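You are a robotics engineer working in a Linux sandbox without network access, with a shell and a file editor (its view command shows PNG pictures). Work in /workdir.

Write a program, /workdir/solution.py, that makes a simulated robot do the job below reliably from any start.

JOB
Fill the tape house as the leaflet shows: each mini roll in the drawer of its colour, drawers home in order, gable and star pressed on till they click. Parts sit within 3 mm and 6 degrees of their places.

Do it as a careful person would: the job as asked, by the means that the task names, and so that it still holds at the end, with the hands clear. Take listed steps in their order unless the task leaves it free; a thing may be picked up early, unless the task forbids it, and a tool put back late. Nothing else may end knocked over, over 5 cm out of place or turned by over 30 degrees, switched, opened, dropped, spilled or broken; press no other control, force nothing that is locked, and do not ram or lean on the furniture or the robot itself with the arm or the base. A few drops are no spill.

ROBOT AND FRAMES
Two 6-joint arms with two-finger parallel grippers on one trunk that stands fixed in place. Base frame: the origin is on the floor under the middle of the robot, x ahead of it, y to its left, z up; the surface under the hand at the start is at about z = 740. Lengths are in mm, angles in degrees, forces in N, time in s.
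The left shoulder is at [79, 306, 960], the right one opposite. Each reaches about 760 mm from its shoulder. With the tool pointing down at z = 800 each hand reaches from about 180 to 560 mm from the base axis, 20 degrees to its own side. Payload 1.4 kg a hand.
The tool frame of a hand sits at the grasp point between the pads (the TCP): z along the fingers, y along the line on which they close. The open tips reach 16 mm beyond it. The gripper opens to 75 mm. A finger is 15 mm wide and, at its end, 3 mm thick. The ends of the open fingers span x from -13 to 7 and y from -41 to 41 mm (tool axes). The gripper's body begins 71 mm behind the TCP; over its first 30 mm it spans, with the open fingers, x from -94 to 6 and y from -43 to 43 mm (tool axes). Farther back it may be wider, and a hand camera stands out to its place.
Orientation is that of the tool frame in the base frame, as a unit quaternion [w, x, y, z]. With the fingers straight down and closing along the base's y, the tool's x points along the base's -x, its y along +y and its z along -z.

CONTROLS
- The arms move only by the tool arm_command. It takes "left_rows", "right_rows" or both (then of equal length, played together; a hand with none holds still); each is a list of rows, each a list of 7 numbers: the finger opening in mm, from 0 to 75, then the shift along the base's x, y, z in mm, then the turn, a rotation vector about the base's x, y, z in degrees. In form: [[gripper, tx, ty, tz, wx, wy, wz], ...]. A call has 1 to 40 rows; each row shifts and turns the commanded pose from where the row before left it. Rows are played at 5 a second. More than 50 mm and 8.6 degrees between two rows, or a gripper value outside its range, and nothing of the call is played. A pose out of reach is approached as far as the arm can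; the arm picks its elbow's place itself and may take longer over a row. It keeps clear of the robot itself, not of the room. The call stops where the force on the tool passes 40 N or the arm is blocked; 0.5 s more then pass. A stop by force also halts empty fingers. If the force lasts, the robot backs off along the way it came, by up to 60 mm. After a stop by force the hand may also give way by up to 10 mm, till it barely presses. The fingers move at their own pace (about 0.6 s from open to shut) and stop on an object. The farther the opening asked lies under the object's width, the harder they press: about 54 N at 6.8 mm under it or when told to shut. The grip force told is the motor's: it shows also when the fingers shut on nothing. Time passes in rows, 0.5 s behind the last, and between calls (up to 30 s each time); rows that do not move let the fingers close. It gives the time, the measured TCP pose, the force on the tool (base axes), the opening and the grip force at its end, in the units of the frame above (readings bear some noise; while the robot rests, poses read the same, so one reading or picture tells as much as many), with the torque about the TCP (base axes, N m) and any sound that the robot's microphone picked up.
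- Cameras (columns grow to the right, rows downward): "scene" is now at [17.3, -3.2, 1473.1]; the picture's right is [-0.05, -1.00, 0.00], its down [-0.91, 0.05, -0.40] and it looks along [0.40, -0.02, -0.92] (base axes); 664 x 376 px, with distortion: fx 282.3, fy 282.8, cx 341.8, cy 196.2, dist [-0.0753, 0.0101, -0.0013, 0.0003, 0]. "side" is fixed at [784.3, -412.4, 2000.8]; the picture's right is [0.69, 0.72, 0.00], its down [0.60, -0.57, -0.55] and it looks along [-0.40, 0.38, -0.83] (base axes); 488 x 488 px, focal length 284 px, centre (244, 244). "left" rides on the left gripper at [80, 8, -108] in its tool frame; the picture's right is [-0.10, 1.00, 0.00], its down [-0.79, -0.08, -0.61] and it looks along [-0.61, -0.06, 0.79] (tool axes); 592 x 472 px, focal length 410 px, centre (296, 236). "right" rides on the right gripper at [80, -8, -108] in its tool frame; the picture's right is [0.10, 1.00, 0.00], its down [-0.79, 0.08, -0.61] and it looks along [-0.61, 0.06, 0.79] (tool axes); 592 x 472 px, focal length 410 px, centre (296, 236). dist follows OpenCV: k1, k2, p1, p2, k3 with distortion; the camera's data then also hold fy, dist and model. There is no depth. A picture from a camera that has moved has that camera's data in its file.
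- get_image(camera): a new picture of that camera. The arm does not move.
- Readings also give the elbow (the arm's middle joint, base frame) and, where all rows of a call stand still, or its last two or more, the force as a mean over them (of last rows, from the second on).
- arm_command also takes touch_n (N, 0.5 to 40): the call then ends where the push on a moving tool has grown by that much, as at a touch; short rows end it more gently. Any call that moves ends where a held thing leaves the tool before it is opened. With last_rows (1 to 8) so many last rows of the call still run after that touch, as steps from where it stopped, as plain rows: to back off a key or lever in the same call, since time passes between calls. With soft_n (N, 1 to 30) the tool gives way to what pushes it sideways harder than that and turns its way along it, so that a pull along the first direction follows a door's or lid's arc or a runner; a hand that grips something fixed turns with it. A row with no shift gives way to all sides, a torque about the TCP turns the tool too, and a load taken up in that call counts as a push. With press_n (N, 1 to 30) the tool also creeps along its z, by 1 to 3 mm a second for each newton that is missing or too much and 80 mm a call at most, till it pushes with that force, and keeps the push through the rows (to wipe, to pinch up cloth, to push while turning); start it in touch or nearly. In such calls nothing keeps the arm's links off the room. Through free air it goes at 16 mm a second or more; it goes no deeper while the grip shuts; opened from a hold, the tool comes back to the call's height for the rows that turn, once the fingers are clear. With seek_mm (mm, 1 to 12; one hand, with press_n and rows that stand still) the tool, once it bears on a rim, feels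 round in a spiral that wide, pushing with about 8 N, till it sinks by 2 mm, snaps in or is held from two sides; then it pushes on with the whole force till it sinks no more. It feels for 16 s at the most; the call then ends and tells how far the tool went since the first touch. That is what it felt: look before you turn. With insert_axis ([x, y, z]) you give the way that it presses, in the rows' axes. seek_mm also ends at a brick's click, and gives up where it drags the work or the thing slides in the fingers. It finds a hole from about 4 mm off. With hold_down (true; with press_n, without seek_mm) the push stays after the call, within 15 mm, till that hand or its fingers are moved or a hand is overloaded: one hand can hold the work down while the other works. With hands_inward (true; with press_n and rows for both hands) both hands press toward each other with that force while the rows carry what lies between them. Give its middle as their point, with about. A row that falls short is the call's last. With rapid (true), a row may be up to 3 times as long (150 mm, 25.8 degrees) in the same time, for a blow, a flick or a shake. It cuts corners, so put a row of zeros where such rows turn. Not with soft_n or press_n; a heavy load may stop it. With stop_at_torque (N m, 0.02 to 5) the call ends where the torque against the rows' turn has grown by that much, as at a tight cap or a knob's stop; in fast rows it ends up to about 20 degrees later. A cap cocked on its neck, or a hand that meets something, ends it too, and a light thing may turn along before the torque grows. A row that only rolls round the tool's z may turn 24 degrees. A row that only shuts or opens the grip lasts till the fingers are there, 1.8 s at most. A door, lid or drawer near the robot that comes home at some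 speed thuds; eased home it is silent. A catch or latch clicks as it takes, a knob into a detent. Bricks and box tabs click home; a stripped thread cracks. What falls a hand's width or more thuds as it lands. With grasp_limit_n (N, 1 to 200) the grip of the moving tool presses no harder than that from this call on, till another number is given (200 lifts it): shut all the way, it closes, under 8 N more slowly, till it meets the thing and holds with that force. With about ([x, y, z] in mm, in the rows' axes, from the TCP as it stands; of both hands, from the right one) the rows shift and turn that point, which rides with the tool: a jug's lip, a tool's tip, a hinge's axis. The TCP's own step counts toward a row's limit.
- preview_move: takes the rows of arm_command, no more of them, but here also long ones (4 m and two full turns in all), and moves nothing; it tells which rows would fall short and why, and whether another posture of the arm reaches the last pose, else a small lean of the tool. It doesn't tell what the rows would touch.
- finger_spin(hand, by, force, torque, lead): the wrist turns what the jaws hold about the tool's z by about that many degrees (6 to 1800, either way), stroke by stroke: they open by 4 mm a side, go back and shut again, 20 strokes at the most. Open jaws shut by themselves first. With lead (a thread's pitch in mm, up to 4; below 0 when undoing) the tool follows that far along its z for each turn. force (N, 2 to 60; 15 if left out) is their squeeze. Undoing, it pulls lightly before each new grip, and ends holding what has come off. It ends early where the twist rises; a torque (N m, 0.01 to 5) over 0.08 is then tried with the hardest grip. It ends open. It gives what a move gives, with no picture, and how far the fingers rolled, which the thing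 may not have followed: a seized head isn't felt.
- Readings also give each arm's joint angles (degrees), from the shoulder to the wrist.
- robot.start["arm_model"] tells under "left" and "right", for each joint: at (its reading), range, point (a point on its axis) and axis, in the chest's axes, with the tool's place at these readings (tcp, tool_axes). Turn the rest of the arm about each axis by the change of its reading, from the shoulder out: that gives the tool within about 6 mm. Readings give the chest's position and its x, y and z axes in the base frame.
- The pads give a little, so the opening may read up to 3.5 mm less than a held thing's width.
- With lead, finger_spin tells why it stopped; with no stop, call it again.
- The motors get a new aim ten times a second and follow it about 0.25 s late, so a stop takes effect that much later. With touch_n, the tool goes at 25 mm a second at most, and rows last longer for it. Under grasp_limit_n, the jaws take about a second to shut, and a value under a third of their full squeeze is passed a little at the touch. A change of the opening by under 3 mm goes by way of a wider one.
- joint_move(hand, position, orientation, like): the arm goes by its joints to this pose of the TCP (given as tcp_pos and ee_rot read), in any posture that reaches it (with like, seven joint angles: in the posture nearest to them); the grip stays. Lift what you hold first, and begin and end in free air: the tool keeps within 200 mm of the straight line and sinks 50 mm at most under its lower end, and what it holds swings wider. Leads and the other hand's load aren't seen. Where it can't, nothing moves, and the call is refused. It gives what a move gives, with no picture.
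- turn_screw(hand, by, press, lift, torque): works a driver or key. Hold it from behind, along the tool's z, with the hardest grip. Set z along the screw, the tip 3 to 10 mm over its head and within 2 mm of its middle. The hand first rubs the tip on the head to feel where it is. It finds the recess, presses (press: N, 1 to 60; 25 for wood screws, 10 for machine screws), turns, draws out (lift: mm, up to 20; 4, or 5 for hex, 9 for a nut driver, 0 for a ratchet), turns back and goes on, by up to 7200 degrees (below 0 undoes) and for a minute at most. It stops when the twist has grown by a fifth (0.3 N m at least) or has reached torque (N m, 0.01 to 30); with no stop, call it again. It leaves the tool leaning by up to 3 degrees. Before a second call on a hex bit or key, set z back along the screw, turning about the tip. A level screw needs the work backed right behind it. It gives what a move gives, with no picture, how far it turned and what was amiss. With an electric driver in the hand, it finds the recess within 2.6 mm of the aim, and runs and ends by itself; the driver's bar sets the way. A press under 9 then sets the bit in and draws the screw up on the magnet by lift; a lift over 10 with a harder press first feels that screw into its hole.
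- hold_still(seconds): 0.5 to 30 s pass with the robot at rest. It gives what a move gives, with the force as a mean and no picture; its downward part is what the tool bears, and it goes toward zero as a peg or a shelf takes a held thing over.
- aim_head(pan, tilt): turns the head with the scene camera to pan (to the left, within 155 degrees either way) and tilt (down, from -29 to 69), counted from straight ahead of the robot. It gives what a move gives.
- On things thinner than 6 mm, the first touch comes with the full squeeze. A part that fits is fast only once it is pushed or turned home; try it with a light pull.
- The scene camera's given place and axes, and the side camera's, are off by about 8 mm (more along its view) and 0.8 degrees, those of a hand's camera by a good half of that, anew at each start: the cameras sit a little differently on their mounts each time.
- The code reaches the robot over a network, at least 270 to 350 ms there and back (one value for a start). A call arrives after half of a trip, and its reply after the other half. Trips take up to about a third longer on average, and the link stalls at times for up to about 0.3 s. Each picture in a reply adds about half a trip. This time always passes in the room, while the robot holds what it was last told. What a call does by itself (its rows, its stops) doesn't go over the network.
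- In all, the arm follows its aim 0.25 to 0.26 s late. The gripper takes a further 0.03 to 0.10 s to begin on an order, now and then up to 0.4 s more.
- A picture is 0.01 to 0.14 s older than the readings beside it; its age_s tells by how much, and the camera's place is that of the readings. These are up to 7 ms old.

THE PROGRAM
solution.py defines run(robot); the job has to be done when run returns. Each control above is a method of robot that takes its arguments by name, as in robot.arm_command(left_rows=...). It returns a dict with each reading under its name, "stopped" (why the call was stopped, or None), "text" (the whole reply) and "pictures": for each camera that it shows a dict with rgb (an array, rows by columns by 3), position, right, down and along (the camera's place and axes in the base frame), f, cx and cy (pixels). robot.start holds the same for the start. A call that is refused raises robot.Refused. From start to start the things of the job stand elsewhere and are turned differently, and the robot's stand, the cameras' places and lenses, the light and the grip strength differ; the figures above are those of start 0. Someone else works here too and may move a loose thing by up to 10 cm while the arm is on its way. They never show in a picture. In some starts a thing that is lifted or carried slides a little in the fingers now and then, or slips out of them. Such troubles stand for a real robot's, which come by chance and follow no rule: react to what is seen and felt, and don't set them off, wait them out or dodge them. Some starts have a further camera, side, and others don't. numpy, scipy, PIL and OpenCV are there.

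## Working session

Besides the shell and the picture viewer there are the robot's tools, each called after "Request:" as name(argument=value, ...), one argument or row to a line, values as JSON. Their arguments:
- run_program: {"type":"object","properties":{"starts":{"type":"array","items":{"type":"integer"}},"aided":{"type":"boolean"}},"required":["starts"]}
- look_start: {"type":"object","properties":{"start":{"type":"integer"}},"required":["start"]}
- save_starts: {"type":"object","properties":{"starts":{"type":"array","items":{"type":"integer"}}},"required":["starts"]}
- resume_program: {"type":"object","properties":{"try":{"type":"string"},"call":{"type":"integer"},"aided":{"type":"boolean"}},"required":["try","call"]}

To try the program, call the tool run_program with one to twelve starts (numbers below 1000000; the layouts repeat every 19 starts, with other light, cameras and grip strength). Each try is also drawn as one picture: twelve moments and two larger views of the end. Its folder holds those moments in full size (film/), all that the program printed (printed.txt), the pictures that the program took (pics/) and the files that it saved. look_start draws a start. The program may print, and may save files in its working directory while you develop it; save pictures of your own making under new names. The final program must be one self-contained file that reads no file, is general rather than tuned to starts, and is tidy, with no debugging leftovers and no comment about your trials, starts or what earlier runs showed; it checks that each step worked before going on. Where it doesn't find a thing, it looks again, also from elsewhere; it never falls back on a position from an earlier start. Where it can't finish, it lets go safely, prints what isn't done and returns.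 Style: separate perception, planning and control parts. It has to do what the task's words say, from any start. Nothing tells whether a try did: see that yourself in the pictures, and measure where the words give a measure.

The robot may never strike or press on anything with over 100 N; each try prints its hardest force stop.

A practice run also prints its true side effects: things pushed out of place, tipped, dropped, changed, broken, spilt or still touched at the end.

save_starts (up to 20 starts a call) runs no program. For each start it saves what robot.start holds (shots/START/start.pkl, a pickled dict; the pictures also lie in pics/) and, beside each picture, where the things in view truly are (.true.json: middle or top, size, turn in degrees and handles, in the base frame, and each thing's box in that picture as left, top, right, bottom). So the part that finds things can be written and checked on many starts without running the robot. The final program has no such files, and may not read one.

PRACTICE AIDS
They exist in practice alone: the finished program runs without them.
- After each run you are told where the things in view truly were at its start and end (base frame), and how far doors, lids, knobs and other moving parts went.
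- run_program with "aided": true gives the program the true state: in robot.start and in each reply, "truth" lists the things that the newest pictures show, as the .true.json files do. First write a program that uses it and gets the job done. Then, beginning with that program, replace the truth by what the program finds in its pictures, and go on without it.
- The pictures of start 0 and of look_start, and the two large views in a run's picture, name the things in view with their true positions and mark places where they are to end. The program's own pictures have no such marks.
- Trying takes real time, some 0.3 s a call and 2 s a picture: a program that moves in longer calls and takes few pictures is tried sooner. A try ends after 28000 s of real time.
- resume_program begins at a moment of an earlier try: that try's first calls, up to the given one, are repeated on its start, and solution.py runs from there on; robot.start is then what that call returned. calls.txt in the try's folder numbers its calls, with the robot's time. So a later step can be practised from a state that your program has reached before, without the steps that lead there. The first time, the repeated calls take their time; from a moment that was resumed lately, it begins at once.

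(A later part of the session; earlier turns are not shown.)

```bash
cd /workdir/dev/src; cat 00_head* 10_geo* 20_sh* 30_kin*
```

```text
"""Fill the tape house: rolls into drawers, drawers home in order, then the gable and the star."""

import contextlib
import functools
import itertools
import math
from typing import NamedTuple

import cv2
import numpy as np
from scipy.spatial import ConvexHull
from scipy.spatial.transform import Rotation

cv2.setNumThreads(1)
# =============================================================================
# Geometry. Poses are 4 x 4 matrices (or stacks of them), in mm and degrees.
# =============================================================================

def pose(position=(0, 0, 0), rotation=None):
    matrix = np.eye(4)
    matrix[:3, 3] = position
    if rotation is not None:
        matrix[:3, :3] = rotation
    return matrix


def identities(shape):
    matrix = np.zeros((*shape, 4, 4))
    matrix[...] = np.eye(4)
    return matrix


def shift(x=0.0, y=0.0, z=0.0):
    matrix = identities(np.broadcast(x, y, z).shape)
    matrix[..., 0, 3], matrix[..., 1, 3], matrix[..., 2, 3] = x, y, z
    return matrix


def turn(axis, angle):
    """A turn about the axis "x", "y" or "z"."""
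    i, j = {"x": (1, 2), "y": (2, 0), "z": (0, 1)}[axis]
    angle = np.radians(angle)
    matrix = identities(angle.shape)
    matrix[..., i, i] = matrix[..., j, j] = np.cos(angle)
    matrix[..., j, i] = np.sin(angle)
    matrix[..., i, j] = -matrix[..., j, i]
    return matrix


def upright(x, y, z, yaw):
    return shift(x, y, z) @ turn("z", yaw)


def yaw_of(matrix):
    return np.degrees(np.arctan2(matrix[..., 1, 0] - matrix[..., 0, 1], matrix[..., 0, 0] + matrix[..., 1, 1]))


def lean_of(matrix):
    return np.degrees(np.arccos(matrix[..., 2, 2].clip(-1, 1)))


def levelled(matrix):
    return upright(*matrix[:3, 3], yaw_of(matrix))


def wrap(angle, period=360.0):
    return (angle + period / 2) % period - period / 2


def inverse(matrix):
    result = identities(matrix.shape[:-2])
    result[..., :3, :3] = matrix[..., :3, :3].swapaxes(-1, -2)
    result[..., :3, 3:] = -result[..., :3, :3] @ matrix[..., :3, 3:]
    return result


def carry(matrix, points):
    """Points moved by a pose, or by each pose of a stack."""
    moved = np.asarray(points, float) @ matrix[..., :3, :3].swapaxes(-1, -2)
    return moved + (matrix[:3, 3] if matrix.ndim == 2 else matrix[..., None, :3, 3])


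def from_step(step):
    """The pose of a shift (three numbers) and a rotation vector (three more)."""
    return pose(step[:3], cv2.Rodrigues(np.radians(np.asarray(step[3:], float)))[0])


def turn_vector(rotation):
    return Rotation.from_matrix(rotation).as_rotvec(degrees=True)


def to_step(matrix):
    return np.r_[matrix[:3, 3], turn_vector(matrix[:3, :3])]


def step_map(matrix):
    """Restates small steps made in the frame of a pose as steps in the frame around it."""
    rotation = matrix[:3, :3]
    result = np.zeros((6, 6))
    result[:3, :3] = result[3:, 3:] = rotation
    result[:3, 3:] = np.radians(np.cross(matrix[:3, 3], rotation.T).T)
    return result


def between(start, end, count):
    """Poses on the straight way from start to end, both included."""
    shares = np.linspace(0, 1, count + 1)[:, None]
    poses = identities([count + 1])
    swing = turn_vector(end[:3, :3] @ start[:3, :3].T)
    poses[:, :3, :3] = Rotation.from_rotvec(shares * swing, degrees=True).as_matrix() @ start[:3, :3]
    poses[:, :3, 3] = start[:3, 3] + shares * (end[:3, 3] - start[:3, 3])
    return poses


def gap(a, b):
    """Level distance between the origins of poses."""
    return np.linalg.norm(a[..., :2, 3] - b[..., :2, 3], axis=-1)


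def grid(*axes):
    """One flat array for each axis; together they run through all combinations."""
    return [values.ravel() for values in np.meshgrid(*axes, indexing="ij")]


def box(x, y, z):
    return np.array(grid(x, y, z), float).T


def prism(outline, axis, ends):
    """The corners of a convex outline drawn out along an axis (0, 1 or 2)."""
    return np.vstack([np.insert(np.array(outline, float), axis, end, axis=1) for end in ends])


def circle(radius, count, centre=(0, 0)):
    angles = np.arange(count) * 2 * np.pi / count
    return np.c_[np.cos(angles), np.sin(angles)] * radius + centre


def stroke(start, end, spacing):
    """Evenly spaced points on a straight line, with its direction."""
    start, span = np.array(start, float), np.subtract(end, start)
    length = np.linalg.norm(span)
    count = max(1, round(length / spacing))
    return start + np.outer((np.arange(count) + 0.5) / count, span), np.tile(span / length, (count, 1))


def outline_strokes(outline, axis, level, spacing):
    corners = prism(outline, axis, [level])
    return [stroke(a, b, spacing) for a, b in zip(corners, np.roll(corners, 1, axis=0))]


def ring_stroke(radius, centre, axis, level, count):
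    return (prism(circle(radius, count, centre), axis, [level]),
            prism(circle(1, count)[:, ::-1] * (-1, 1), axis, [0]))


def oblong(first, second):
    """The outline of a rectangle, given its extent along two axes."""
    return [(first[0], second[0]), (first[1], second[0]), (first[1], second[1]), (first[0], second[1])]


class Solids:
    """A union of convex solids, each given by its corners."""

    def __init__(self, corners):
        self.corners = corners
        self.hulls = [ConvexHull(c) for c in corners]
        self.faces = [h.equations[np.unique(h.equations.round(3) + 0.0, axis=0, return_index=True)[1]]
                      for h in self.hulls]
        most = max(len(f) for f in self.faces)
        self.planes = np.array([np.vstack([f] + [f[:1]] * (most - len(f))) for f in self.faces])
        every = np.vstack(corners)
        self.bounds = np.array([every.min(axis=0), every.max(axis=0)])
        self.centre = self.bounds.mean(axis=0)
        self.radius = np.linalg.norm(every - self.centre, axis=1).max()

    def heights(self, points):
        flat = self.planes.reshape(-1, 4)
        return (flat[:, :3] @ points.T + flat[:, 3:]).reshape(*self.planes.shape[:2], len(points))

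    def distance(self, points):
        """A lower bound of each point's distance; below zero inside."""
        return self.heights(points).max(axis=1).min(axis=0)

    def hides(self, points, eye, skin=0.15):
        """Whether the line of sight from each point to the eye passes through a solid."""
        start = self.heights(points) + skin
        slope = self.heights(eye[None]) + skin - start
        slope[np.abs(slope) < 1e-9] = 1e-9
        crossing = -start / slope
        enter = np.where(slope < 0, crossing, 0.0).max(axis=1).clip(0.0)
        leave = np.where(slope > 0, crossing, 1.0).min(axis=1).clip(None, 1.0)
        return (enter < leave).any(axis=0)

    def creases(self, spacing):
        """Points on the true edges of the union, with the edges' directions."""
        points, directions = [], []
        around = circle(0.25, 24) @ turn("z", 4.0)[:2, :2]
        for corners, faces in zip(self.corners, self.faces):
            on = np.abs(corners @ faces[:, :3].T + faces[:, 3]) < 0.01
            for i, j in itertools.combinations(range(len(corners)), 2):
                shared = faces[on[i] & on[j], :3]
                if len(shared) != 2 or shared[0] @ shared[1] > 0.9:
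                    continue
                spots, along = stroke(corners[i], corners[j], spacing)
                ring = around @ np.array([shared[0], np.cross(along[0], shared[0])])
                filled = self.distance((spots[:, None] + ring).reshape(-1, 3)) < 0
                filled = filled.reshape(len(spots), -1).mean(axis=1)
                keep = (np.abs(filled - 0.5) > 0.06) & (filled < 0.94)
                points.append(spots[keep])
                directions.append(along[keep])
        points, directions = np.vstack(points), np.vstack(directions)
        single = np.unique(points.round(1), axis=0, return_index=True)[1]
        return points[single], directions[single]

    def surface(self, spacing):
        """All corners, and points spread over the faces about that far apart."""
        points = []
        for corners, hull in zip(self.corners, self.hulls):
            for a, b, c in corners[hull.simplices]:
                steps = int(2 * np.linalg.norm([a - b, b - c, c - a], axis=1).max() / spacing) + 2
                u, v = grid(np.linspace(0, 1, steps), np.linspace(0, 1, steps))
                inside = u + v < 1.001
                points.append(a + np.outer(u[inside], b - a) + np.outer(v[inside], c - a))
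        points = np.vstack(points)
        points = points[self.distance(points) > -0.1]
        single = np.unique((points / spacing).round(), axis=0, return_index=True)[1]
        return np.vstack([points[single], *self.corners])


class Shape:
    """A rigid thing: solids that hide, lines that show, its bulk, and spots that bear its colour."""

    def __init__(self, solids, spacing=None, rounded=(), lines=(), bulk=None, paint=None):
        self.solids = Solids([*solids, *rounded])
        lines = [*lines, *([Solids(solids).creases(spacing)] if spacing else [])]
        self.points, self.directions = (np.vstack(part) for part in zip(*lines))
        self.bulk = Solids(bulk) if bulk else self.solids
        self.skin = self.bulk.surface(max(7.0, self.bulk.radius / 9))
        self.paint = paint
# =============================================================================
# The kit and the hand. A part's x runs from its front to its back; z = 0 is its foot.
# =============================================================================

TABLE = 740.0
TABLE_AREA = np.array([(180.0, -800.0), (900.0, 800.0)])
RIM_WIDTH = 12.0
MAX_OPENING = 75.0

# The leaflet's order: the upper row from left to right, then the lower row.
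COLOURS = ("red", "white", "green", "yellow", "blue", "orange", "purple", "pink")
# Their full tints, as log(red / green) and log(green / blue).
TINTS = np.array([(0.95, 0.10), (0.06, 0.08), (-0.44, 0.58), (0.24, 1.03),
                  (-0.27, -0.49), (0.6, 0.74), (0.34, -0.54), (0.55, -0.12)])
CUBBY_PITCH = 53.65
CUBBIES = {colour: shift(24.3, CUBBY_PITCH * (1.5 - k % 4), 53.65 if k < 4 else 22.1)
           for k, colour in enumerate(COLOURS)}
ROLL_SEAT = shift(z=4.5)
GABLE_SEAT = shift(28.0, 0.0, 93.3)
STAR_SEAT = shift(z=70.0)
GABLE_IN_HOLDER = shift(z=16.0)
STAR_IN_BLOCK = shift(z=18.0)


def roll_shape():
    rings = ((17.5, 15.0, 32), (17.5, 0.7, 32), (13.2, 15.0, 16), (10.85, 15.0, 24))
    return Shape([], rounded=[prism(circle(17.5, 16), 2, (0, 15))],
                 lines=[ring_stroke(radius, (0, 0), 2, level, count) for radius, level, count in rings],
                 paint=prism(circle(17.5, 16), 2, (2.5, 7.5, 12.5)))


def drawer_shape():
    outer, inner, height = (-24, 24), (-21, 21), (0, 26)
    walls = [box((-24, -21), outer, height), box((21, 24), outer, height), box(inner, (-24, -21), height),
             box(inner, (21, 24), height), box(inner, inner, (0, 4.5))]
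    knob = [prism(circle(5.4, 12, (0, 13)), 0, (-35.8, -29.3)), prism(circle(3.5, 6, (0, 13)), 0, (-29.3, -24))]
    across = (-15, -8, 8, 15)
    return Shape(walls, 4.3, knob, [ring_stroke(5.5, (0, 13), 0, x, 12) for x in (-35.8, -29.3)],
                 bulk=[box(outer, outer, height), box((-36, -24), (-5.5, 5.5), (7.5, 18.5))],
                 paint=np.vstack([box(across, (-24, -21, 21, 24), (17, 22)), box((-24, -21, 21, 24), across, (17, 22)),
                                  box(across, across, [4.5])]))


def house_shape():
    sides = [-109.3, *(CUBBY_PITCH * k + edge for k in (-1.5, -0.5, 0.5, 1.5) for edge in (-24.8, 24.8)), 109.3]
    base, top = box((-1, 84.3), (-114.5, 114.5), (0, 22.1)), box((0, 56), (-114.7, 114.7), (81.3, 93.3))
    walls = [box((0, 48.4), sides[k:k + 2], (22.1, 81.3)) for k in range(0, 10, 2)]
    back, shelf = box((48.4, 52.4), (-109.3, 109.3), (22.1, 81.3)), box((0, 48.4), sides[1::7], (49.6, 53.65))
    holes = [ring_stroke(4.1, (28, y), 2, 93.3, 12) for y in (-60, 60)]
    band = outline_strokes(oblong((-108.9, 108.9), (2.8, 18.4)), 0, -1.0, 6.3)
    return Shape([base, top, back, shelf, *walls], 6.3, lines=holes + band,
                 bulk=[base, top, box((0, 52.4), (-109.3, 109.3), (22, 82))])


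def gable_shape():
    board = prism([(-112.5, 0), (112.5, 0), (112.5, 6), (11, 70), (-11, 70), (-112.5, 6)], 0, (-8, 8))
    marks = [*outline_strokes([(-99, 3.7), (99, 3.7), (0, 66.7)], 0, -8.0, 6.3),
             *outline_strokes(oblong((-2.65, 2.65), (-5.25, 5.25)), 2, 70.0, 2.1),
             ring_stroke(16.0, (0, 29.6), 0, -8.0, 20)]
    return Shape([board], 6.3, lines=marks)


def star_shape():
    angles = np.radians(36 * np.arange(10))
    outline = np.c_[np.sin(angles), np.cos(angles)] * np.tile([[24.0], [11.4]], (5, 1)) + (0, 33)
    rays = [prism([outline[k - 1], outline[k], outline[k + 1], (0, 33)], 0, (-6, 6)) for k in range(0, 10, 2)]
    return Shape([*rays, box((-6, 6), (-6.5, 6.5), (0, 33))], 2.7, paint=box((-6, 6), (-6, 0, 6), (28, 33, 38)))


def leaflet_shape():
    sheet = [(0, -210, 0), (0, 210, 0), (148.5, 210, 257), (148.5, -210, 257)]
    return Shape([np.array([*sheet, (150, -210, 0), (150, 210, 0)], float)],
                 lines=[stroke(sheet[k - 1], sheet[k], 7.0) for k in (0, 1, 2)])


def finger_shape(side):
    """One finger, with its pad in the plane y = 0."""
    profile = ((16, -4.5, 1.5), (3, -17, 3.85), (-11, -27, 6.35), (-50, -55, 22.5), (-62, -64, 23))
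    sections = [box((back, 7), (0, side * thickness), [z]) for z, back, thickness in profile]
    pad = box((-8, 7), (0, side * 3.2), [16])
    outer = [(7, side * thickness, z) for z, _, thickness in profile]
    lines = [stroke(outer[0], outer[2], 1.5), stroke(outer[2], outer[3], 2.0),
             stroke((7, 0.4 * side, 16), (7, 1.1 * side, 16), 0.15)]
    return Shape([np.vstack(sections[:3]), np.vstack(sections[2:])], lines=lines,
                 bulk=[np.vstack([pad, *sections[1:3]]), np.vstack(sections[2:])])


def joined(*parts):
    """Shapes, each with its shift, as one shape."""
    return Shape([carry(place, corners) for shape, place in parts for corners in shape.solids.corners],
                 lines=[(carry(place, shape.points), shape.directions) for shape, place in parts])


ROLL, DRAWER, HOUSE, GABLE, STAR = roll_shape(), drawer_shape(), house_shape(), gable_shape(), star_shape()
HOLDER = Shape([box((-30, 30), (-125, 125), (0, 16))], 6.3)
BLOCK = Shape([box((-25, 25), (-30, 30), (0, 18))], 3.1)
FULL_HOLDER = joined((HOLDER, np.eye(4)), (GABLE, GABLE_IN_HOLDER))
FULL_BLOCK = joined((BLOCK, np.eye(4)), (STAR, STAR_IN_BLOCK))
STANDS = {FULL_HOLDER: (HOLDER, GABLE, GABLE_IN_HOLDER), FULL_BLOCK: (BLOCK, STAR, STAR_IN_BLOCK)}
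LEAFLET = leaflet_shape()
SMALL = (ROLL, DRAWER)
NOUNS = {ROLL: "roll", DRAWER: "drawer", HOUSE: "house", GABLE: "gable", STAR: "star", HOLDER: "gable's rest",
         BLOCK: "star's block", LEAFLET: "leaflet"}
FINGERS = {side: finger_shape(side) for side in (1, -1)}
PALM = Shape([box((-70, 8), (-58, 58), (-100, -58))], 20.0)


def hand_parts(tool, opening):
    """The shapes of a gripper, each with its pose."""
    return [(PALM, tool), *((FINGERS[side], tool @ shift(y=side * opening / 2)) for side in FINGERS)]
# =============================================================================
# Kinematics: the arm as drawn, and as it truly stands
# =============================================================================

JOINT_LOW = np.array([-148.0, -88.0, 28.0, -88.0, 2.0, -118.0])
JOINT_HIGH = np.array([173.0, 118.0, 175.0, 88.0, 178.0, 118.0])
UPPER_ARM, FOREARM, WRIST_LINK = 264.0, np.array([-60.0, 245.0]), 74.0
FLANGE_TO_TOOL = shift(44.0, 0.0, 166.3)
LINK_MASSES = ((1.47, (0, 0, 130)), (0.98, (-50, 0, 125)), (0.47, (-35, 0, 55)), (0.4, (0, 0, 10)),
               (0.55, (0, 0, 75)))
FINGERS_DOWN = turn("y", 180.0)


def pointing(yaw, tilt, roll=0.0):
    """The tool pointing down, tilted toward the direction yaw and rolled about its own z."""
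    return turn("z", yaw) @ turn("y", np.negative(tilt)) @ turn("z", roll) @ FINGERS_DOWN


class Chain:
    """One arm's links. Side is +1 for the left arm and -1 for the right, its mirror image."""

    def __init__(self, side, chest):
        self.side = side
        self.shoulder = np.add(chest, (60.0, 300.0 * side, 0.0))
        mirror = np.diag([1.0, side, 1.0, 1.0])
        self.mount = mirror @ from_step([79.7, 7.8, -107.9, -28.44, -31.38, 91.77]) @ np.diag([side, 1.0, 1.0, 1.0])

    def frames(self, joints):
        """The frames of the six joints and of the tool."""
        q = np.moveaxis(joints, -1, 0)
        links = (pose(self.shoulder) @ turn("z", -self.side * q[0]),
                 shift(20.0) @ turn("y", q[1]),
                 shift(z=UPPER_ARM) @ turn("y", q[2]),
                 shift(FOREARM[0], 0.0, FOREARM[1]) @ turn("y", q[3]),
                 shift(z=WRIST_LINK) @ turn("x", self.side * (90 - q[4])),
                 turn("z", -self.side * q[5]),
                 FLANGE_TO_TOOL)
        return list(itertools.accumulate(links, np.matmul))

    def tool(self, joints):
        return self.frames(joints)[-1]

    def axes(self, frames):
        """The directions about which the joints' angles grow."""
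        signs = (-self.side, 1, 1, 1, -self.side, -self.side)
        return [sign * frame[..., :3, k] for frame, sign, k in zip(frames, signs, (2, 1, 1, 1, 0, 2))]

    def twists(self, frames):
        """The step about the origin that a degree of each joint gives, as six columns."""
        axes = np.array(self.axes(frames))
        return np.c_[np.radians(np.cross([frame[:3, 3] for frame in frames[:6]], axes)), axes].T

    def loads(self, joints):
        """The torque (N m) that the arm's own weight puts on each joint."""
        frames = self.frames(joints)
        axes = self.axes(frames)
        loads, moment, mass = np.zeros(np.shape(joints)), 0.0, 0.0
        for k in range(5, 0, -1):
            link_mass, centre = LINK_MASSES[k - 1]
            mass += link_mass
            moment = moment + link_mass * (frames[k] @ (*centre, 1.0))[..., :3]
            lever = moment - mass * frames[k][..., :3, 3]
            loads[..., k] = 9.81e-3 * (lever[..., 0] * axes[k][..., 1] - lever[..., 1] * axes[k][..., 0])
        return loads

    def solve(self, tool):
        """The joint angles for tool poses. Where the arm is too short, the elbow is past its limit by as much."""
        wrist = (tool @ inverse(FLANGE_TO_TOOL))[..., :3, 3] - self.shoulder
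        azimuth = np.degrees(np.arctan2(wrist[..., 1], wrist[..., 0]))
        hand = turn("z", -azimuth) @ tool @ FINGERS_DOWN
        pitch = np.arctan2(hand[..., 0, 2], hand[..., 2, 2])
        sway = np.degrees(np.arcsin(-hand[..., 1, 2].clip(-1, 1)))
        roll = np.degrees(np.arctan2(hand[..., 1, 0], hand[..., 1, 1]))
        out = np.hypot(wrist[..., 0], wrist[..., 1]) - 20.0 + WRIST_LINK * np.sin(pitch)
        up = wrist[..., 2] + WRIST_LINK * np.cos(pitch)
        forearm = np.linalg.norm(FOREARM)
        cosine = (out ** 2 + up ** 2 - UPPER_ARM ** 2 - forearm ** 2) / (2 * UPPER_ARM * forearm)
        bend = np.arccos(cosine.clip(-1, 1))
        lift = np.arctan2(out, up) - np.arctan2(forearm * np.sin(bend), UPPER_ARM + forearm * np.cos(bend))
        elbow = bend - np.arctan2(*FOREARM)
        return np.stack([-self.side * azimuth, np.degrees(lift), np.degrees(elbow) - 100 * (cosine - 1).clip(0),
                         np.degrees(pitch - lift - elbow) + 180, 90 + self.side * sway, self.side * roll], axis=-1)

    def sharpen(self, joints, position):
        """Coarsely read joint angles, corrected by the finer reading of the tool's position."""
        frames = self.frames(joints)
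        rates = (step_map(pose(-frames[-1][:3, 3])) @ self.twists(frames))[:3]
        miss = position - frames[-1][:3, 3]
        return joints + rates.T @ np.linalg.solve(rates @ rates.T + 2.0 * np.eye(3), miss)


def slack(joints):
    """How many degrees are left to the nearest joint limit."""
    return np.minimum(joints - JOINT_LOW, JOINT_HIGH - joints).min(axis=-1)


class ArmModel:
    """Where a hand truly is, given its motors' readings and the faults estimated so far."""

    OFFSETS, FLEX, BASE, MOUNT, WANDER = (slice(k, k + 6) for k in range(0, 30, 6))
    EXPECTED = np.r_[np.zeros(6), 0, 0.05, 0.2, 0.35, 0.8, 0, 0, 0, 0, 0, -0.8, 0, np.zeros(12)]
    WANDER_SPREAD = np.array([0.5, 0.5, 0.5, 0.08, 0.08, 0.08])
    SPREAD = np.r_[1.5, 1.5, 2, 3, 2, 2.5, 0.01, 0.05, 0.15, 0.4, 0.6, 0.01, 10, 10, 10, 0.4, 0.8, 0.1,
                   2.5, 2.5, 5, 0.5, 0.5, 0.5, WANDER_SPREAD]
    BACKLASH = np.array([0.14, 0.04, 0.02, 0.02, 0.06, 0.05])

    def __init__(self, name, chest, estimate):
        self.name = name
        self.chain = Chain(1 if name == "left" else -1, chest)
        self.estimate = estimate
        self.slot = estimate.add(self.EXPECTED, self.SPREAD)
        self.joints = None
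        self.heading = np.zeros(6)
        self.travelled = 0.0
        self.opening = MAX_OPENING
        self.known = None, None

    def read(self, joints, opening):
        if self.joints is not None:
            self.heading = (self.heading + (joints - self.joints) / self.BACKLASH).clip(-1, 1)
            self.travelled += np.linalg.norm(joints - self.joints)
        self.joints, self.opening = joints, max(0.0, opening)

    @property
    def faults(self):
        return self.estimate.mean[self.slot]

    @property
    def base(self):
        return pose(self.chain.shoulder) @ from_step(self.faults[self.BASE]) @ pose(-self.chain.shoulder)

    def bending(self, joints):
        return self.faults[self.OFFSETS] + self.faults[self.FLEX] * self.chain.loads(joints)

    def frames(self, joints, heading=0.0):
        base = self.base
        frames = [base @ f for f in self.chain.frames(joints + self.bending(joints) - self.BACKLASH * heading)]
        frames[-1] = frames[-1] @ from_step(self.faults[self.WANDER])
        return frames

    def solve(self, tool):
        """The readings at which the tool truly has these poses, backlash aside."""
        true = self.chain.solve(inverse(self.base) @ tool @ inverse(from_step(self.faults[self.WANDER])))
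        return true - self.bending(true - self.bending(true))

    @property
    def pose(self):
        state = self.joints.tobytes(), self.faults.tobytes()
        if state != self.known[0]:
            self.known = state, self.frames(self.joints, self.heading)[-1]
        return self.known[1]

    @property
    def mount(self):
        return self.chain.mount @ from_step(self.faults[self.MOUNT])

    @property
    def camera(self):
        return self.pose @ self.mount

    def rates(self):
        """The tool's step about the origin for a unit of each unknown."""
        frames = self.frames(self.joints, self.heading)
        twists = self.chain.twists(frames)
        block = np.hstack([twists, twists * self.chain.loads(self.joints), step_map(pose(self.chain.shoulder)),
                           np.zeros((6, 6)), step_map(frames[-1])])
        return self.estimate.columns(self.slot, block)

    def mount_rates(self):
        """The same for the camera, as far as it does not move with the tool."""
        return self.estimate.columns(self.slot[self.MOUNT], step_map(self.camera))

    def forget_wander(self):
        """What the model leaves unexplained fades as the arm moves on."""
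        kept = 0.9 * math.exp(-self.travelled / 40)
        self.estimate.fade(self.slot[self.WANDER], kept, self.WANDER_SPREAD * math.sqrt(1 - kept ** 2))
        self.travelled = 0.0
```

```bash
cd /workdir/dev/src; cat 45_* 50_* 
```

```text
# =============================================================================
# Perception: one estimate of the arms' faults and of where all things are
# =============================================================================

class Estimate:
    """A Gaussian belief about all unknown numbers. A slot is the index array of some of them."""

    def __init__(self):
        self.mean, self.spread = np.zeros(0), np.zeros((0, 0))

    def add(self, mean, deviations):
        slot = len(self.mean) + np.arange(len(mean))
        self.mean = np.r_[self.mean, mean]
        self.spread = np.pad(self.spread, (0, len(mean)))
        self.loosen(slot, deviations)
        return slot

    def loosen(self, slot, deviations):
        self.spread[slot, slot] += np.square(deviations)

    def fade(self, slot, kept, deviations):
        self.mean[slot] *= kept
        self.spread[slot] *= kept
        self.spread[:, slot] *= kept
        self.loosen(slot, deviations)

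    def columns(self, slot, block):
        rates = np.zeros((len(block), len(self.mean)))
        rates[:, slot] = block
        return rates

    def doubt(self, rates):
        return rates @ self.spread @ rates.T

    def surprise(self, rates, miss, noise):
        return miss @ np.linalg.solve(self.doubt(rates) + noise, miss)

    def absorb(self, rates, miss, noise):
        shared = rates @ self.spread
        gain = np.linalg.solve(shared @ rates.T + noise, shared).T
        self.mean += gain @ miss
        self.spread -= gain @ shared
        self.spread = (self.spread + self.spread.T) / 2


def sliding(level, yaw):
    """The deviations of a thing that may have slid over the table."""
    return np.array([level, level, 0.0, 0.0, 0.0, yaw])


def floating(way, angle):
    """The deviations of a thing that may have moved in any way."""
    return np.repeat([way, angle], 3).astype(float)


class Thing:
    """Something that stands on the table, or whose bearer is another thing or an arm."""

    def __init__(self, shape, estimate, slot):
        self.shape, self.estimate, self.slot = shape, estimate, slot
        self.name = None
        self.play = sliding(4.0, 4.0)
        self.bearer, self.seat = None, np.eye(4)
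        self.tints, self.knob_votes = [], np.zeros(4)
        self.sighting = None
        self.seen = self.missed = 0

    def __str__(self):
        return f"{self.colour} {NOUNS[self.shape]}" if self.shape in SMALL else NOUNS[self.shape]

    def put(self, bearer, seat, deviations, play=None):
        """Gives it a new bearer. Its play is how it may move there unnoticed."""
        self.bearer, self.seat = bearer, seat
        self.play = sliding(4.0, 4.0) if play is None else play
        self.estimate.fade(self.slot, 0.0, self.apparent(deviations))

    def put_on_table(self, place, deviations):
        self.put(None, upright(*place[:2, 3], TABLE, yaw_of(place)), deviations)

    def loosen(self, deviations):
        self.estimate.loosen(self.slot, self.apparent(deviations))

    def apparent(self, deviations):
        """A roll's turn about its axis does not show."""
        return deviations * (1, 1, 1, 1, 1, self.shape is not ROLL)

    def spin(self, angle):
        """Renames the sides of a thing that looks the same when turned by this angle."""
        spun = turn("z", angle)
        change = step_map(inverse(spun))
        self.seat = self.seat @ spun
        self.estimate.mean[self.slot] = change @ self.estimate.mean[self.slot]
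        self.estimate.spread[self.slot] = change @ self.estimate.spread[self.slot]
        self.estimate.spread[:, self.slot] = self.estimate.spread[:, self.slot] @ change.T
        self.knob_votes = np.roll(self.knob_votes, -round(angle / 90))

    @property
    def place(self):
        """The pose in the bearer's frame."""
        return self.seat @ from_step(self.estimate.mean[self.slot])

    @property
    def pose(self):
        return self.bearer.pose @ self.place if self.bearer else self.place

    @property
    def root(self):
        """What it moves with: itself, a thing on the table or an arm."""
        return self.bearer.root if isinstance(self.bearer, Thing) else self.bearer or self

    @property
    def colour(self):
        """The nearest colour, however pale it shows."""
        if self.name in COLOURS or not self.tints:
            return self.name if self.shape in SMALL else None
        tint = np.median(self.tints, axis=0)
        fullness = (TINTS @ tint / (TINTS ** 2).sum(axis=1)).clip(0.45, 1.05)
        return COLOURS[np.linalg.norm(tint - fullness[:, None] * TINTS, axis=1).argmin()]

    def rates(self):
        own = self.estimate.columns(self.slot, step_map(self.pose))
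        return own + self.bearer.rates() if self.bearer else own
# =============================================================================
# Perception: the things on the table, followed from picture to picture
# =============================================================================

LEAST_SUPPORT = {ROLL: 0.52, DRAWER: 0.46, HOUSE: 0.48, FULL_HOLDER: 0.5, FULL_BLOCK: 0.4, LEAFLET: 0.75,
                 HOLDER: 0.4, BLOCK: 0.4, GABLE: 0.4, STAR: 0.4}
LOST = 5  # A thing that has been missed so often is looked for.
TABLE_SPOTS = box(np.arange(240, 830, 25), np.arange(-725, 726, 25), [TABLE + 12])


class View:
    """A picture, the arm that took it, and the things that have been recognised in it."""

    def __init__(self, world, arm, picture):
        self.world, self.arm, self.picture = world, arm, picture
        self.found = []

    def hands(self):
        back = inverse(self.arm.camera)
        return [part for arm in self.world.arms for part in hand_parts(back @ arm.pose, arm.opening)]

    def screens(self, but=None):
        back = inverse(self.arm.camera)
        return self.hands() + [(thing.shape, back @ thing.pose) for thing in self.world.things
                               if thing is not but and not thing.missed]

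    def guess(self, thing):
        return inverse(self.arm.camera) @ thing.pose

    def rates(self, thing):
        """A thing's step in its own frame, as the camera sees it, for a unit of each unknown."""
        return step_map(inverse(thing.pose)) @ (thing.rates() - self.arm.rates() - self.arm.mount_rates())

    def doubt(self, thing):
        return self.world.estimate.doubt(self.rates(thing))

    def measurement(self, thing, sighting):
        rates, miss, noise = sighting.measurement(self.guess(thing))
        return rates @ self.rates(thing), miss, noise

    def coverage(self, thing):
        """About how many pixels of a thing's edges lie in the picture."""
        points = carry(self.guess(thing), thing.shape.points[::3])
        inside = self.picture.sees(points, ()) & (points[:, 2] < SIGHT + 100)
        return thing.shape.solids.radius * (inside * self.picture.focal / points[:, 2]).mean()

    def white(self):
        """The tint of the table, which is nearly grey."""
        points = carry(inverse(self.arm.camera), TABLE_SPOTS)
        points = points[self.picture.sees(points, self.screens())]
        colours = self.picture.at(self.picture.rgb, self.picture.pixels(points)) if len(points) else np.zeros((0, 3))
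        colours = colours[colours.max(axis=1) < 250]
        return np.median(-np.diff(np.log(colours + 8.0)), axis=0) if len(colours) > 10 else np.zeros(2)


class World:
    """Keeps the list of things, and brings it up to date with each picture."""

    def __init__(self):
        self.estimate = Estimate()
        self.arms, self.things, self.spare_slots = [], [], []
        self.unseen = np.ones(len(TABLE_SPOTS))
        self.rims = {}

    def create(self, shape):
        slot = self.spare_slots.pop() if self.spare_slots else self.estimate.add(np.zeros(6), np.zeros(6))
        self.things.append(Thing(shape, self.estimate, slot))
        return self.things[-1]

    def remove(self, thing):
        for borne in self.borne_by(thing):
            self.remove(borne)
        self.things.remove(thing)
        self.spare_slots.append(thing.slot)

    def borne_by(self, bearer):
        return [thing for thing in self.things if thing.bearer is bearer]

    def family(self, thing):
        """A thing and all that it bears."""
        return [thing, *(member for borne in self.borne_by(thing) for member in self.family(borne))]

    def shows(self, thing):
        """Whether the last picture showed a thing, or else the part that stands in it."""
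        return any(member.sighting for member in (self.family(thing) if thing.shape in (HOLDER, BLOCK) else [thing]))

    def sought_as(self, thing):
        """The shape by which a thing is found anew."""
        full = [shape for shape, (stand, _, _) in STANDS.items() if stand is thing.shape]
        return full[0] if full and self.borne_by(thing) else thing.shape

    def of(self, shape):
        return [thing for thing in self.things if thing.shape is shape]

    def observe(self, arm, picture, wanted=()):
        """Follows the known things in a picture, and searches it for missed things and for the wanted shapes."""
        view = View(self, arm, picture)
        arm.forget_wander()
        for thing in self.things:
            thing.sighting = None
        sizes = {thing: view.coverage(thing) for thing in self.things}
        for thing in sorted(self.things, key=sizes.get, reverse=True)[:10]:
            if sizes[thing] > 3:
                self.follow(view, thing)
        missed = [self.sought_as(thing) for thing in self.things if thing.missed and not thing.bearer]
        for shape in FINDERS:
            if shape in (*wanted, *missed):
                self.discover(view, shape)
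        if wanted and not any(thing.name for thing in self.things):
            self.note_rim(view)
        if wanted:
            points = carry(inverse(arm.camera), TABLE_SPOTS)
            self.unseen *= 1 - 0.8 * plainness(points) * covered(picture, points, view.screens())
        for thing in list(self.things):
            if thing in self.things and not (thing.name or thing.bearer) and thing.missed >= min(3, thing.seen):
                self.remove(thing)
        return view

    def note_rim(self, view):
        side = view.arm.chain.side
        rim = find_rim(view.picture, view.arm.camera, view.picture.silhouettes(view.hands(), 12), side)
        if rim[0] > max(4.0, 0.7 * self.rims.get(side, [0])[0]):
            self.rims[side] = rim

    def inside_rims(self, points):
        """How far points are from the table's sides, beyond which there may be walls."""
        ways = [side * (offset + slant * points[..., 0] - points[..., 1])
                for side, (_, offset, slant) in self.rims.items()]
        return np.min(ways + [np.full(points.shape[:-1], 1000.0)], axis=0)

    def calibrate(self, arm, picture):
        """Learns how the camera sits on its mount, from where the empty fingers show."""
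        shape = joined(*((FINGERS[side], shift(y=side * arm.opening / 2)) for side in FINGERS))
        rates = -step_map(inverse(arm.pose)) @ arm.mount_rates()
        guess = inverse(arm.mount)
        sighting = Sighting(picture, shape, guess, self.estimate.doubt(rates), ())
        if sighting.support > 0.4:
            own, miss, noise = sighting.measurement(guess)
            self.estimate.absorb(own @ rates, miss, noise)
        return sighting.support > 0.4

    def follow(self, view, thing):
        guess, doubt, screens = view.guess(thing), view.doubt(thing), view.screens(but=thing)
        if np.trace(doubt[:2, :2]) > 14.0 ** 2:
            return
        sighting = Sighting(view.picture, thing.shape, guess, doubt, screens)
        if sighting.share < 0.18 and len(sighting.shown) < 70:
            return
        least = LEAST_SUPPORT[thing.shape]
        plain = (sighting.share > 0.45 or len(sighting.shown) > 150) and sighting.distance < 0.85 * SIGHT
        if (plain or thing.root in self.arms) and sighting.support < least + 0.15:
            second = Sighting(view.picture, thing.shape, guess, doubt + np.diag(thing.apparent(thing.play) ** 2), screens)
            if second.support > max(least, sighting.support + 0.1):
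                sighting = second
                thing.loosen(thing.play)
        lopsided = sighting.balance < 0.4 * least and (thing.shape in SMALL or sighting.support < least + 0.05)
        if sighting.support < (least - 0.12 if plain or thing.root in self.arms else least) or lopsided:
            thing.missed += plain
            return
        if thing.shape is HOUSE and not thing.name:
            twin = Sighting(view.picture, HOUSE, FINDERS[HOUSE].twins(sighting.pose)[1], doubt, screens)
            if twin.support * twin.evidence > 1.1 * sighting.support * sighting.evidence:
                return self.remove(thing)
        if self.estimate.surprise(*view.measurement(thing, sighting)) > 30:
            if not plain and thing.root not in self.arms:
                return
            self.estimate.loosen(view.arm.slot[ArmModel.WANDER], 2 * ArmModel.WANDER_SPREAD)
            thing.loosen(thing.play / 4 + floating(0.3, 0.3) * bool(thing.bearer))
        self.accept(view, thing, sighting)

    def accept(self, view, thing, sighting):
        self.estimate.absorb(*view.measurement(thing, sighting))
        thing.sighting, thing.seen, thing.missed = sighting, thing.seen + 1, 0
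        view.found.append(thing)
        if thing.bearer or thing.shape not in SMALL:
            return
        colour = sighting.colour()
        if colour is not None and sighting.share > 0.4:
            thing.tints.append(-np.diff(colour) - view.white)
        if thing.shape is DRAWER:
            thing.knob_votes += sighting.knob_votes()
            thing.spin(90 * thing.knob_votes.argmax())

    def discover(self, view, shape):
        finder, picture = FINDERS[shape], view.picture
        hidden = picture.silhouettes(view.hands(), 12)
        hidden |= picture.silhouettes([(thing.shape, view.guess(thing)) for thing in view.found], 2)
        back = inverse(view.arm.camera)
        for candidate in back @ np.reshape(finder.candidates(picture, view.arm.camera, hidden), (-1, 4, 4)):
            place = self.on_table(view.arm.camera, candidate, finder)
            if any(overlapping(shape, place, other.shape, other.pose) for other in view.found):
                continue
            thing = self.create(shape)
            sighting = self.first_sighting(view, thing, place, finder)
            if sighting is None:
                self.remove(thing)
                continue
            self.accept(view, thing, sighting)
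            if shape in STANDS:
                thing.shape, part, seat = STANDS[shape]
                view.found.append(self.create(part))
                view.found[-1].put(thing, seat, floating(0.3, 0.3), floating(0.5, 1.0))
            self.identify(view, thing)
            if shape not in SMALL:
                break

    @staticmethod
    def on_table(camera, seen, finder):
        """The pose on the table that shows its outline where a pose in the camera's frame does."""
        place = camera @ seen @ finder.middle
        ray = carry(place, (0, 0, finder.level)) - camera[:3, 3]
        spot = camera[:3, 3] + ray * (TABLE + finder.level - camera[2, 3]) / ray[2]
        return upright(*spot[:2], TABLE, yaw_of(place)) @ inverse(finder.middle)

    def first_sighting(self, view, thing, place, finder):
        """Fits a newly created thing near a candidate's place; None unless it plainly is there."""
        shape, tries = thing.shape, []
        screens = view.hands() + [(other.shape, view.guess(other)) for other in self.things if other is not thing
                                  and not other.missed and (other in view.found or other.shape is not shape)]
        loose = sliding(150.0, 0.0 if shape is ROLL else 0.5 * finder.yaws[1])
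        for twin in finder.twins(place)[:2 if shape in (HOUSE, FULL_HOLDER) else 1]:
            thing.put(None, twin, loose)
            doubt, guess = view.doubt(thing), view.guess(thing)
            middle = finder.middle @ shift(z=finder.level)
            ray = (guess @ middle)[:3, 3] @ guess[:3, :3]
            across = np.linalg.svd(ray[None])[2][1:] @ step_map(inverse(middle))[:3]
            noise = (0.8 * finder.cell) ** 2 * np.eye(2)
            doubt -= doubt @ across.T @ np.linalg.solve(across @ doubt @ across.T + noise, across @ doubt)
            tries.append((Sighting(view.picture, shape, guess, doubt, screens), twin))
        sighting, twin = max(tries, key=lambda one: one[0].support * one[0].evidence)
        least = LEAST_SUPPORT[shape] + 0.7 * max(0.0, 0.55 - sighting.share)
        if sighting.support < least or sighting.balance < 0.7 * least or sighting.share < 0.3:
            return None
        thing.put(None, self.on_table(view.arm.camera, sighting.pose, finder), loose * (1, 1, 1, 1, 1, 3))
        return sighting if self.estimate.surprise(*view.measurement(thing, sighting)) < 25 else None

    def identify(self, view, new):
        """If a discovered thing is one that is already listed, that one takes its place."""
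        others = sorted((thing for thing in self.of(new.shape) if thing is not new),
                        key=lambda thing: gap(thing.pose, new.pose))
        old = next((thing for thing in others if thing.colour == new.colour
                    or gap(thing.pose, new.pose) < 22 and not thing.bearer), None)
        if old is None and (new.colour or new.shape not in SMALL) and not any(thing.name for thing in others):
            return
        if old and old not in view.found and old.root not in self.arms:
            same = self.merge(old, new)
            if same or old.missed or not old.name or not old.bearer and gap(old.pose, new.pose) < 130:
                old.slot, new.slot = new.slot, old.slot
                old.bearer, old.seat, old.play, old.knob_votes = None, new.seat, new.play, new.knob_votes
                old.sighting, old.seen, old.missed = new.sighting, old.seen * same + 1, 0
                old.tints = old.tints * same + new.tints
                view.found.append(old)
        self.remove(new)
        view.found[:] = [thing for thing in view.found if thing in self.things]

    def merge(self, old, new):
        """Takes two things as standing at the same place, if that is believable."""
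        rates = (step_map(pose(-new.pose[:3, 3])) @ (new.rates() - old.rates()))[:2]
        measurement = rates, (old.pose - new.pose)[:2, 3], 1.5 ** 2 * np.eye(2)
        if old.bearer or self.estimate.surprise(*measurement) > 16:
            return False
        self.estimate.absorb(*measurement)
        new.knob_votes += np.roll(old.knob_votes, -round((yaw_of(new.pose) - yaw_of(old.pose)) / 90))
        if new.shape is DRAWER:
            new.spin(90 * new.knob_votes.argmax())
        return True

    def coloured(self, shape):
        """The surest thing of a shape for each colour that has been found."""
        return {thing.colour: thing for thing in sorted(self.of(shape), key=lambda thing: thing.seen)}


def plainness(points):
    """How well small things can be made out at points in a camera's frame, from 0 to 1."""
    return (2.0 - points[..., 2] / (0.5 * SIGHT)).clip(0, 1)


def covered(picture, points, screens):
    """Which spots on the table a picture shows, with some room around them."""
    pixels = picture.pixels(points)
    margin = 30 * picture.focal / points[:, 2:].clip(20)
    inside = ((pixels > margin) & (pixels < picture.size - margin)).all(axis=1)
    return inside & picture.sees(points, screens)


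def overlapping(shape, place, other_shape, other_place):
    """Whether two things could not both stand where they do."""
    points = carry(inverse(other_place) @ place, shape.skin)
    return other_shape.bulk.distance(points).min() < -5.0
```

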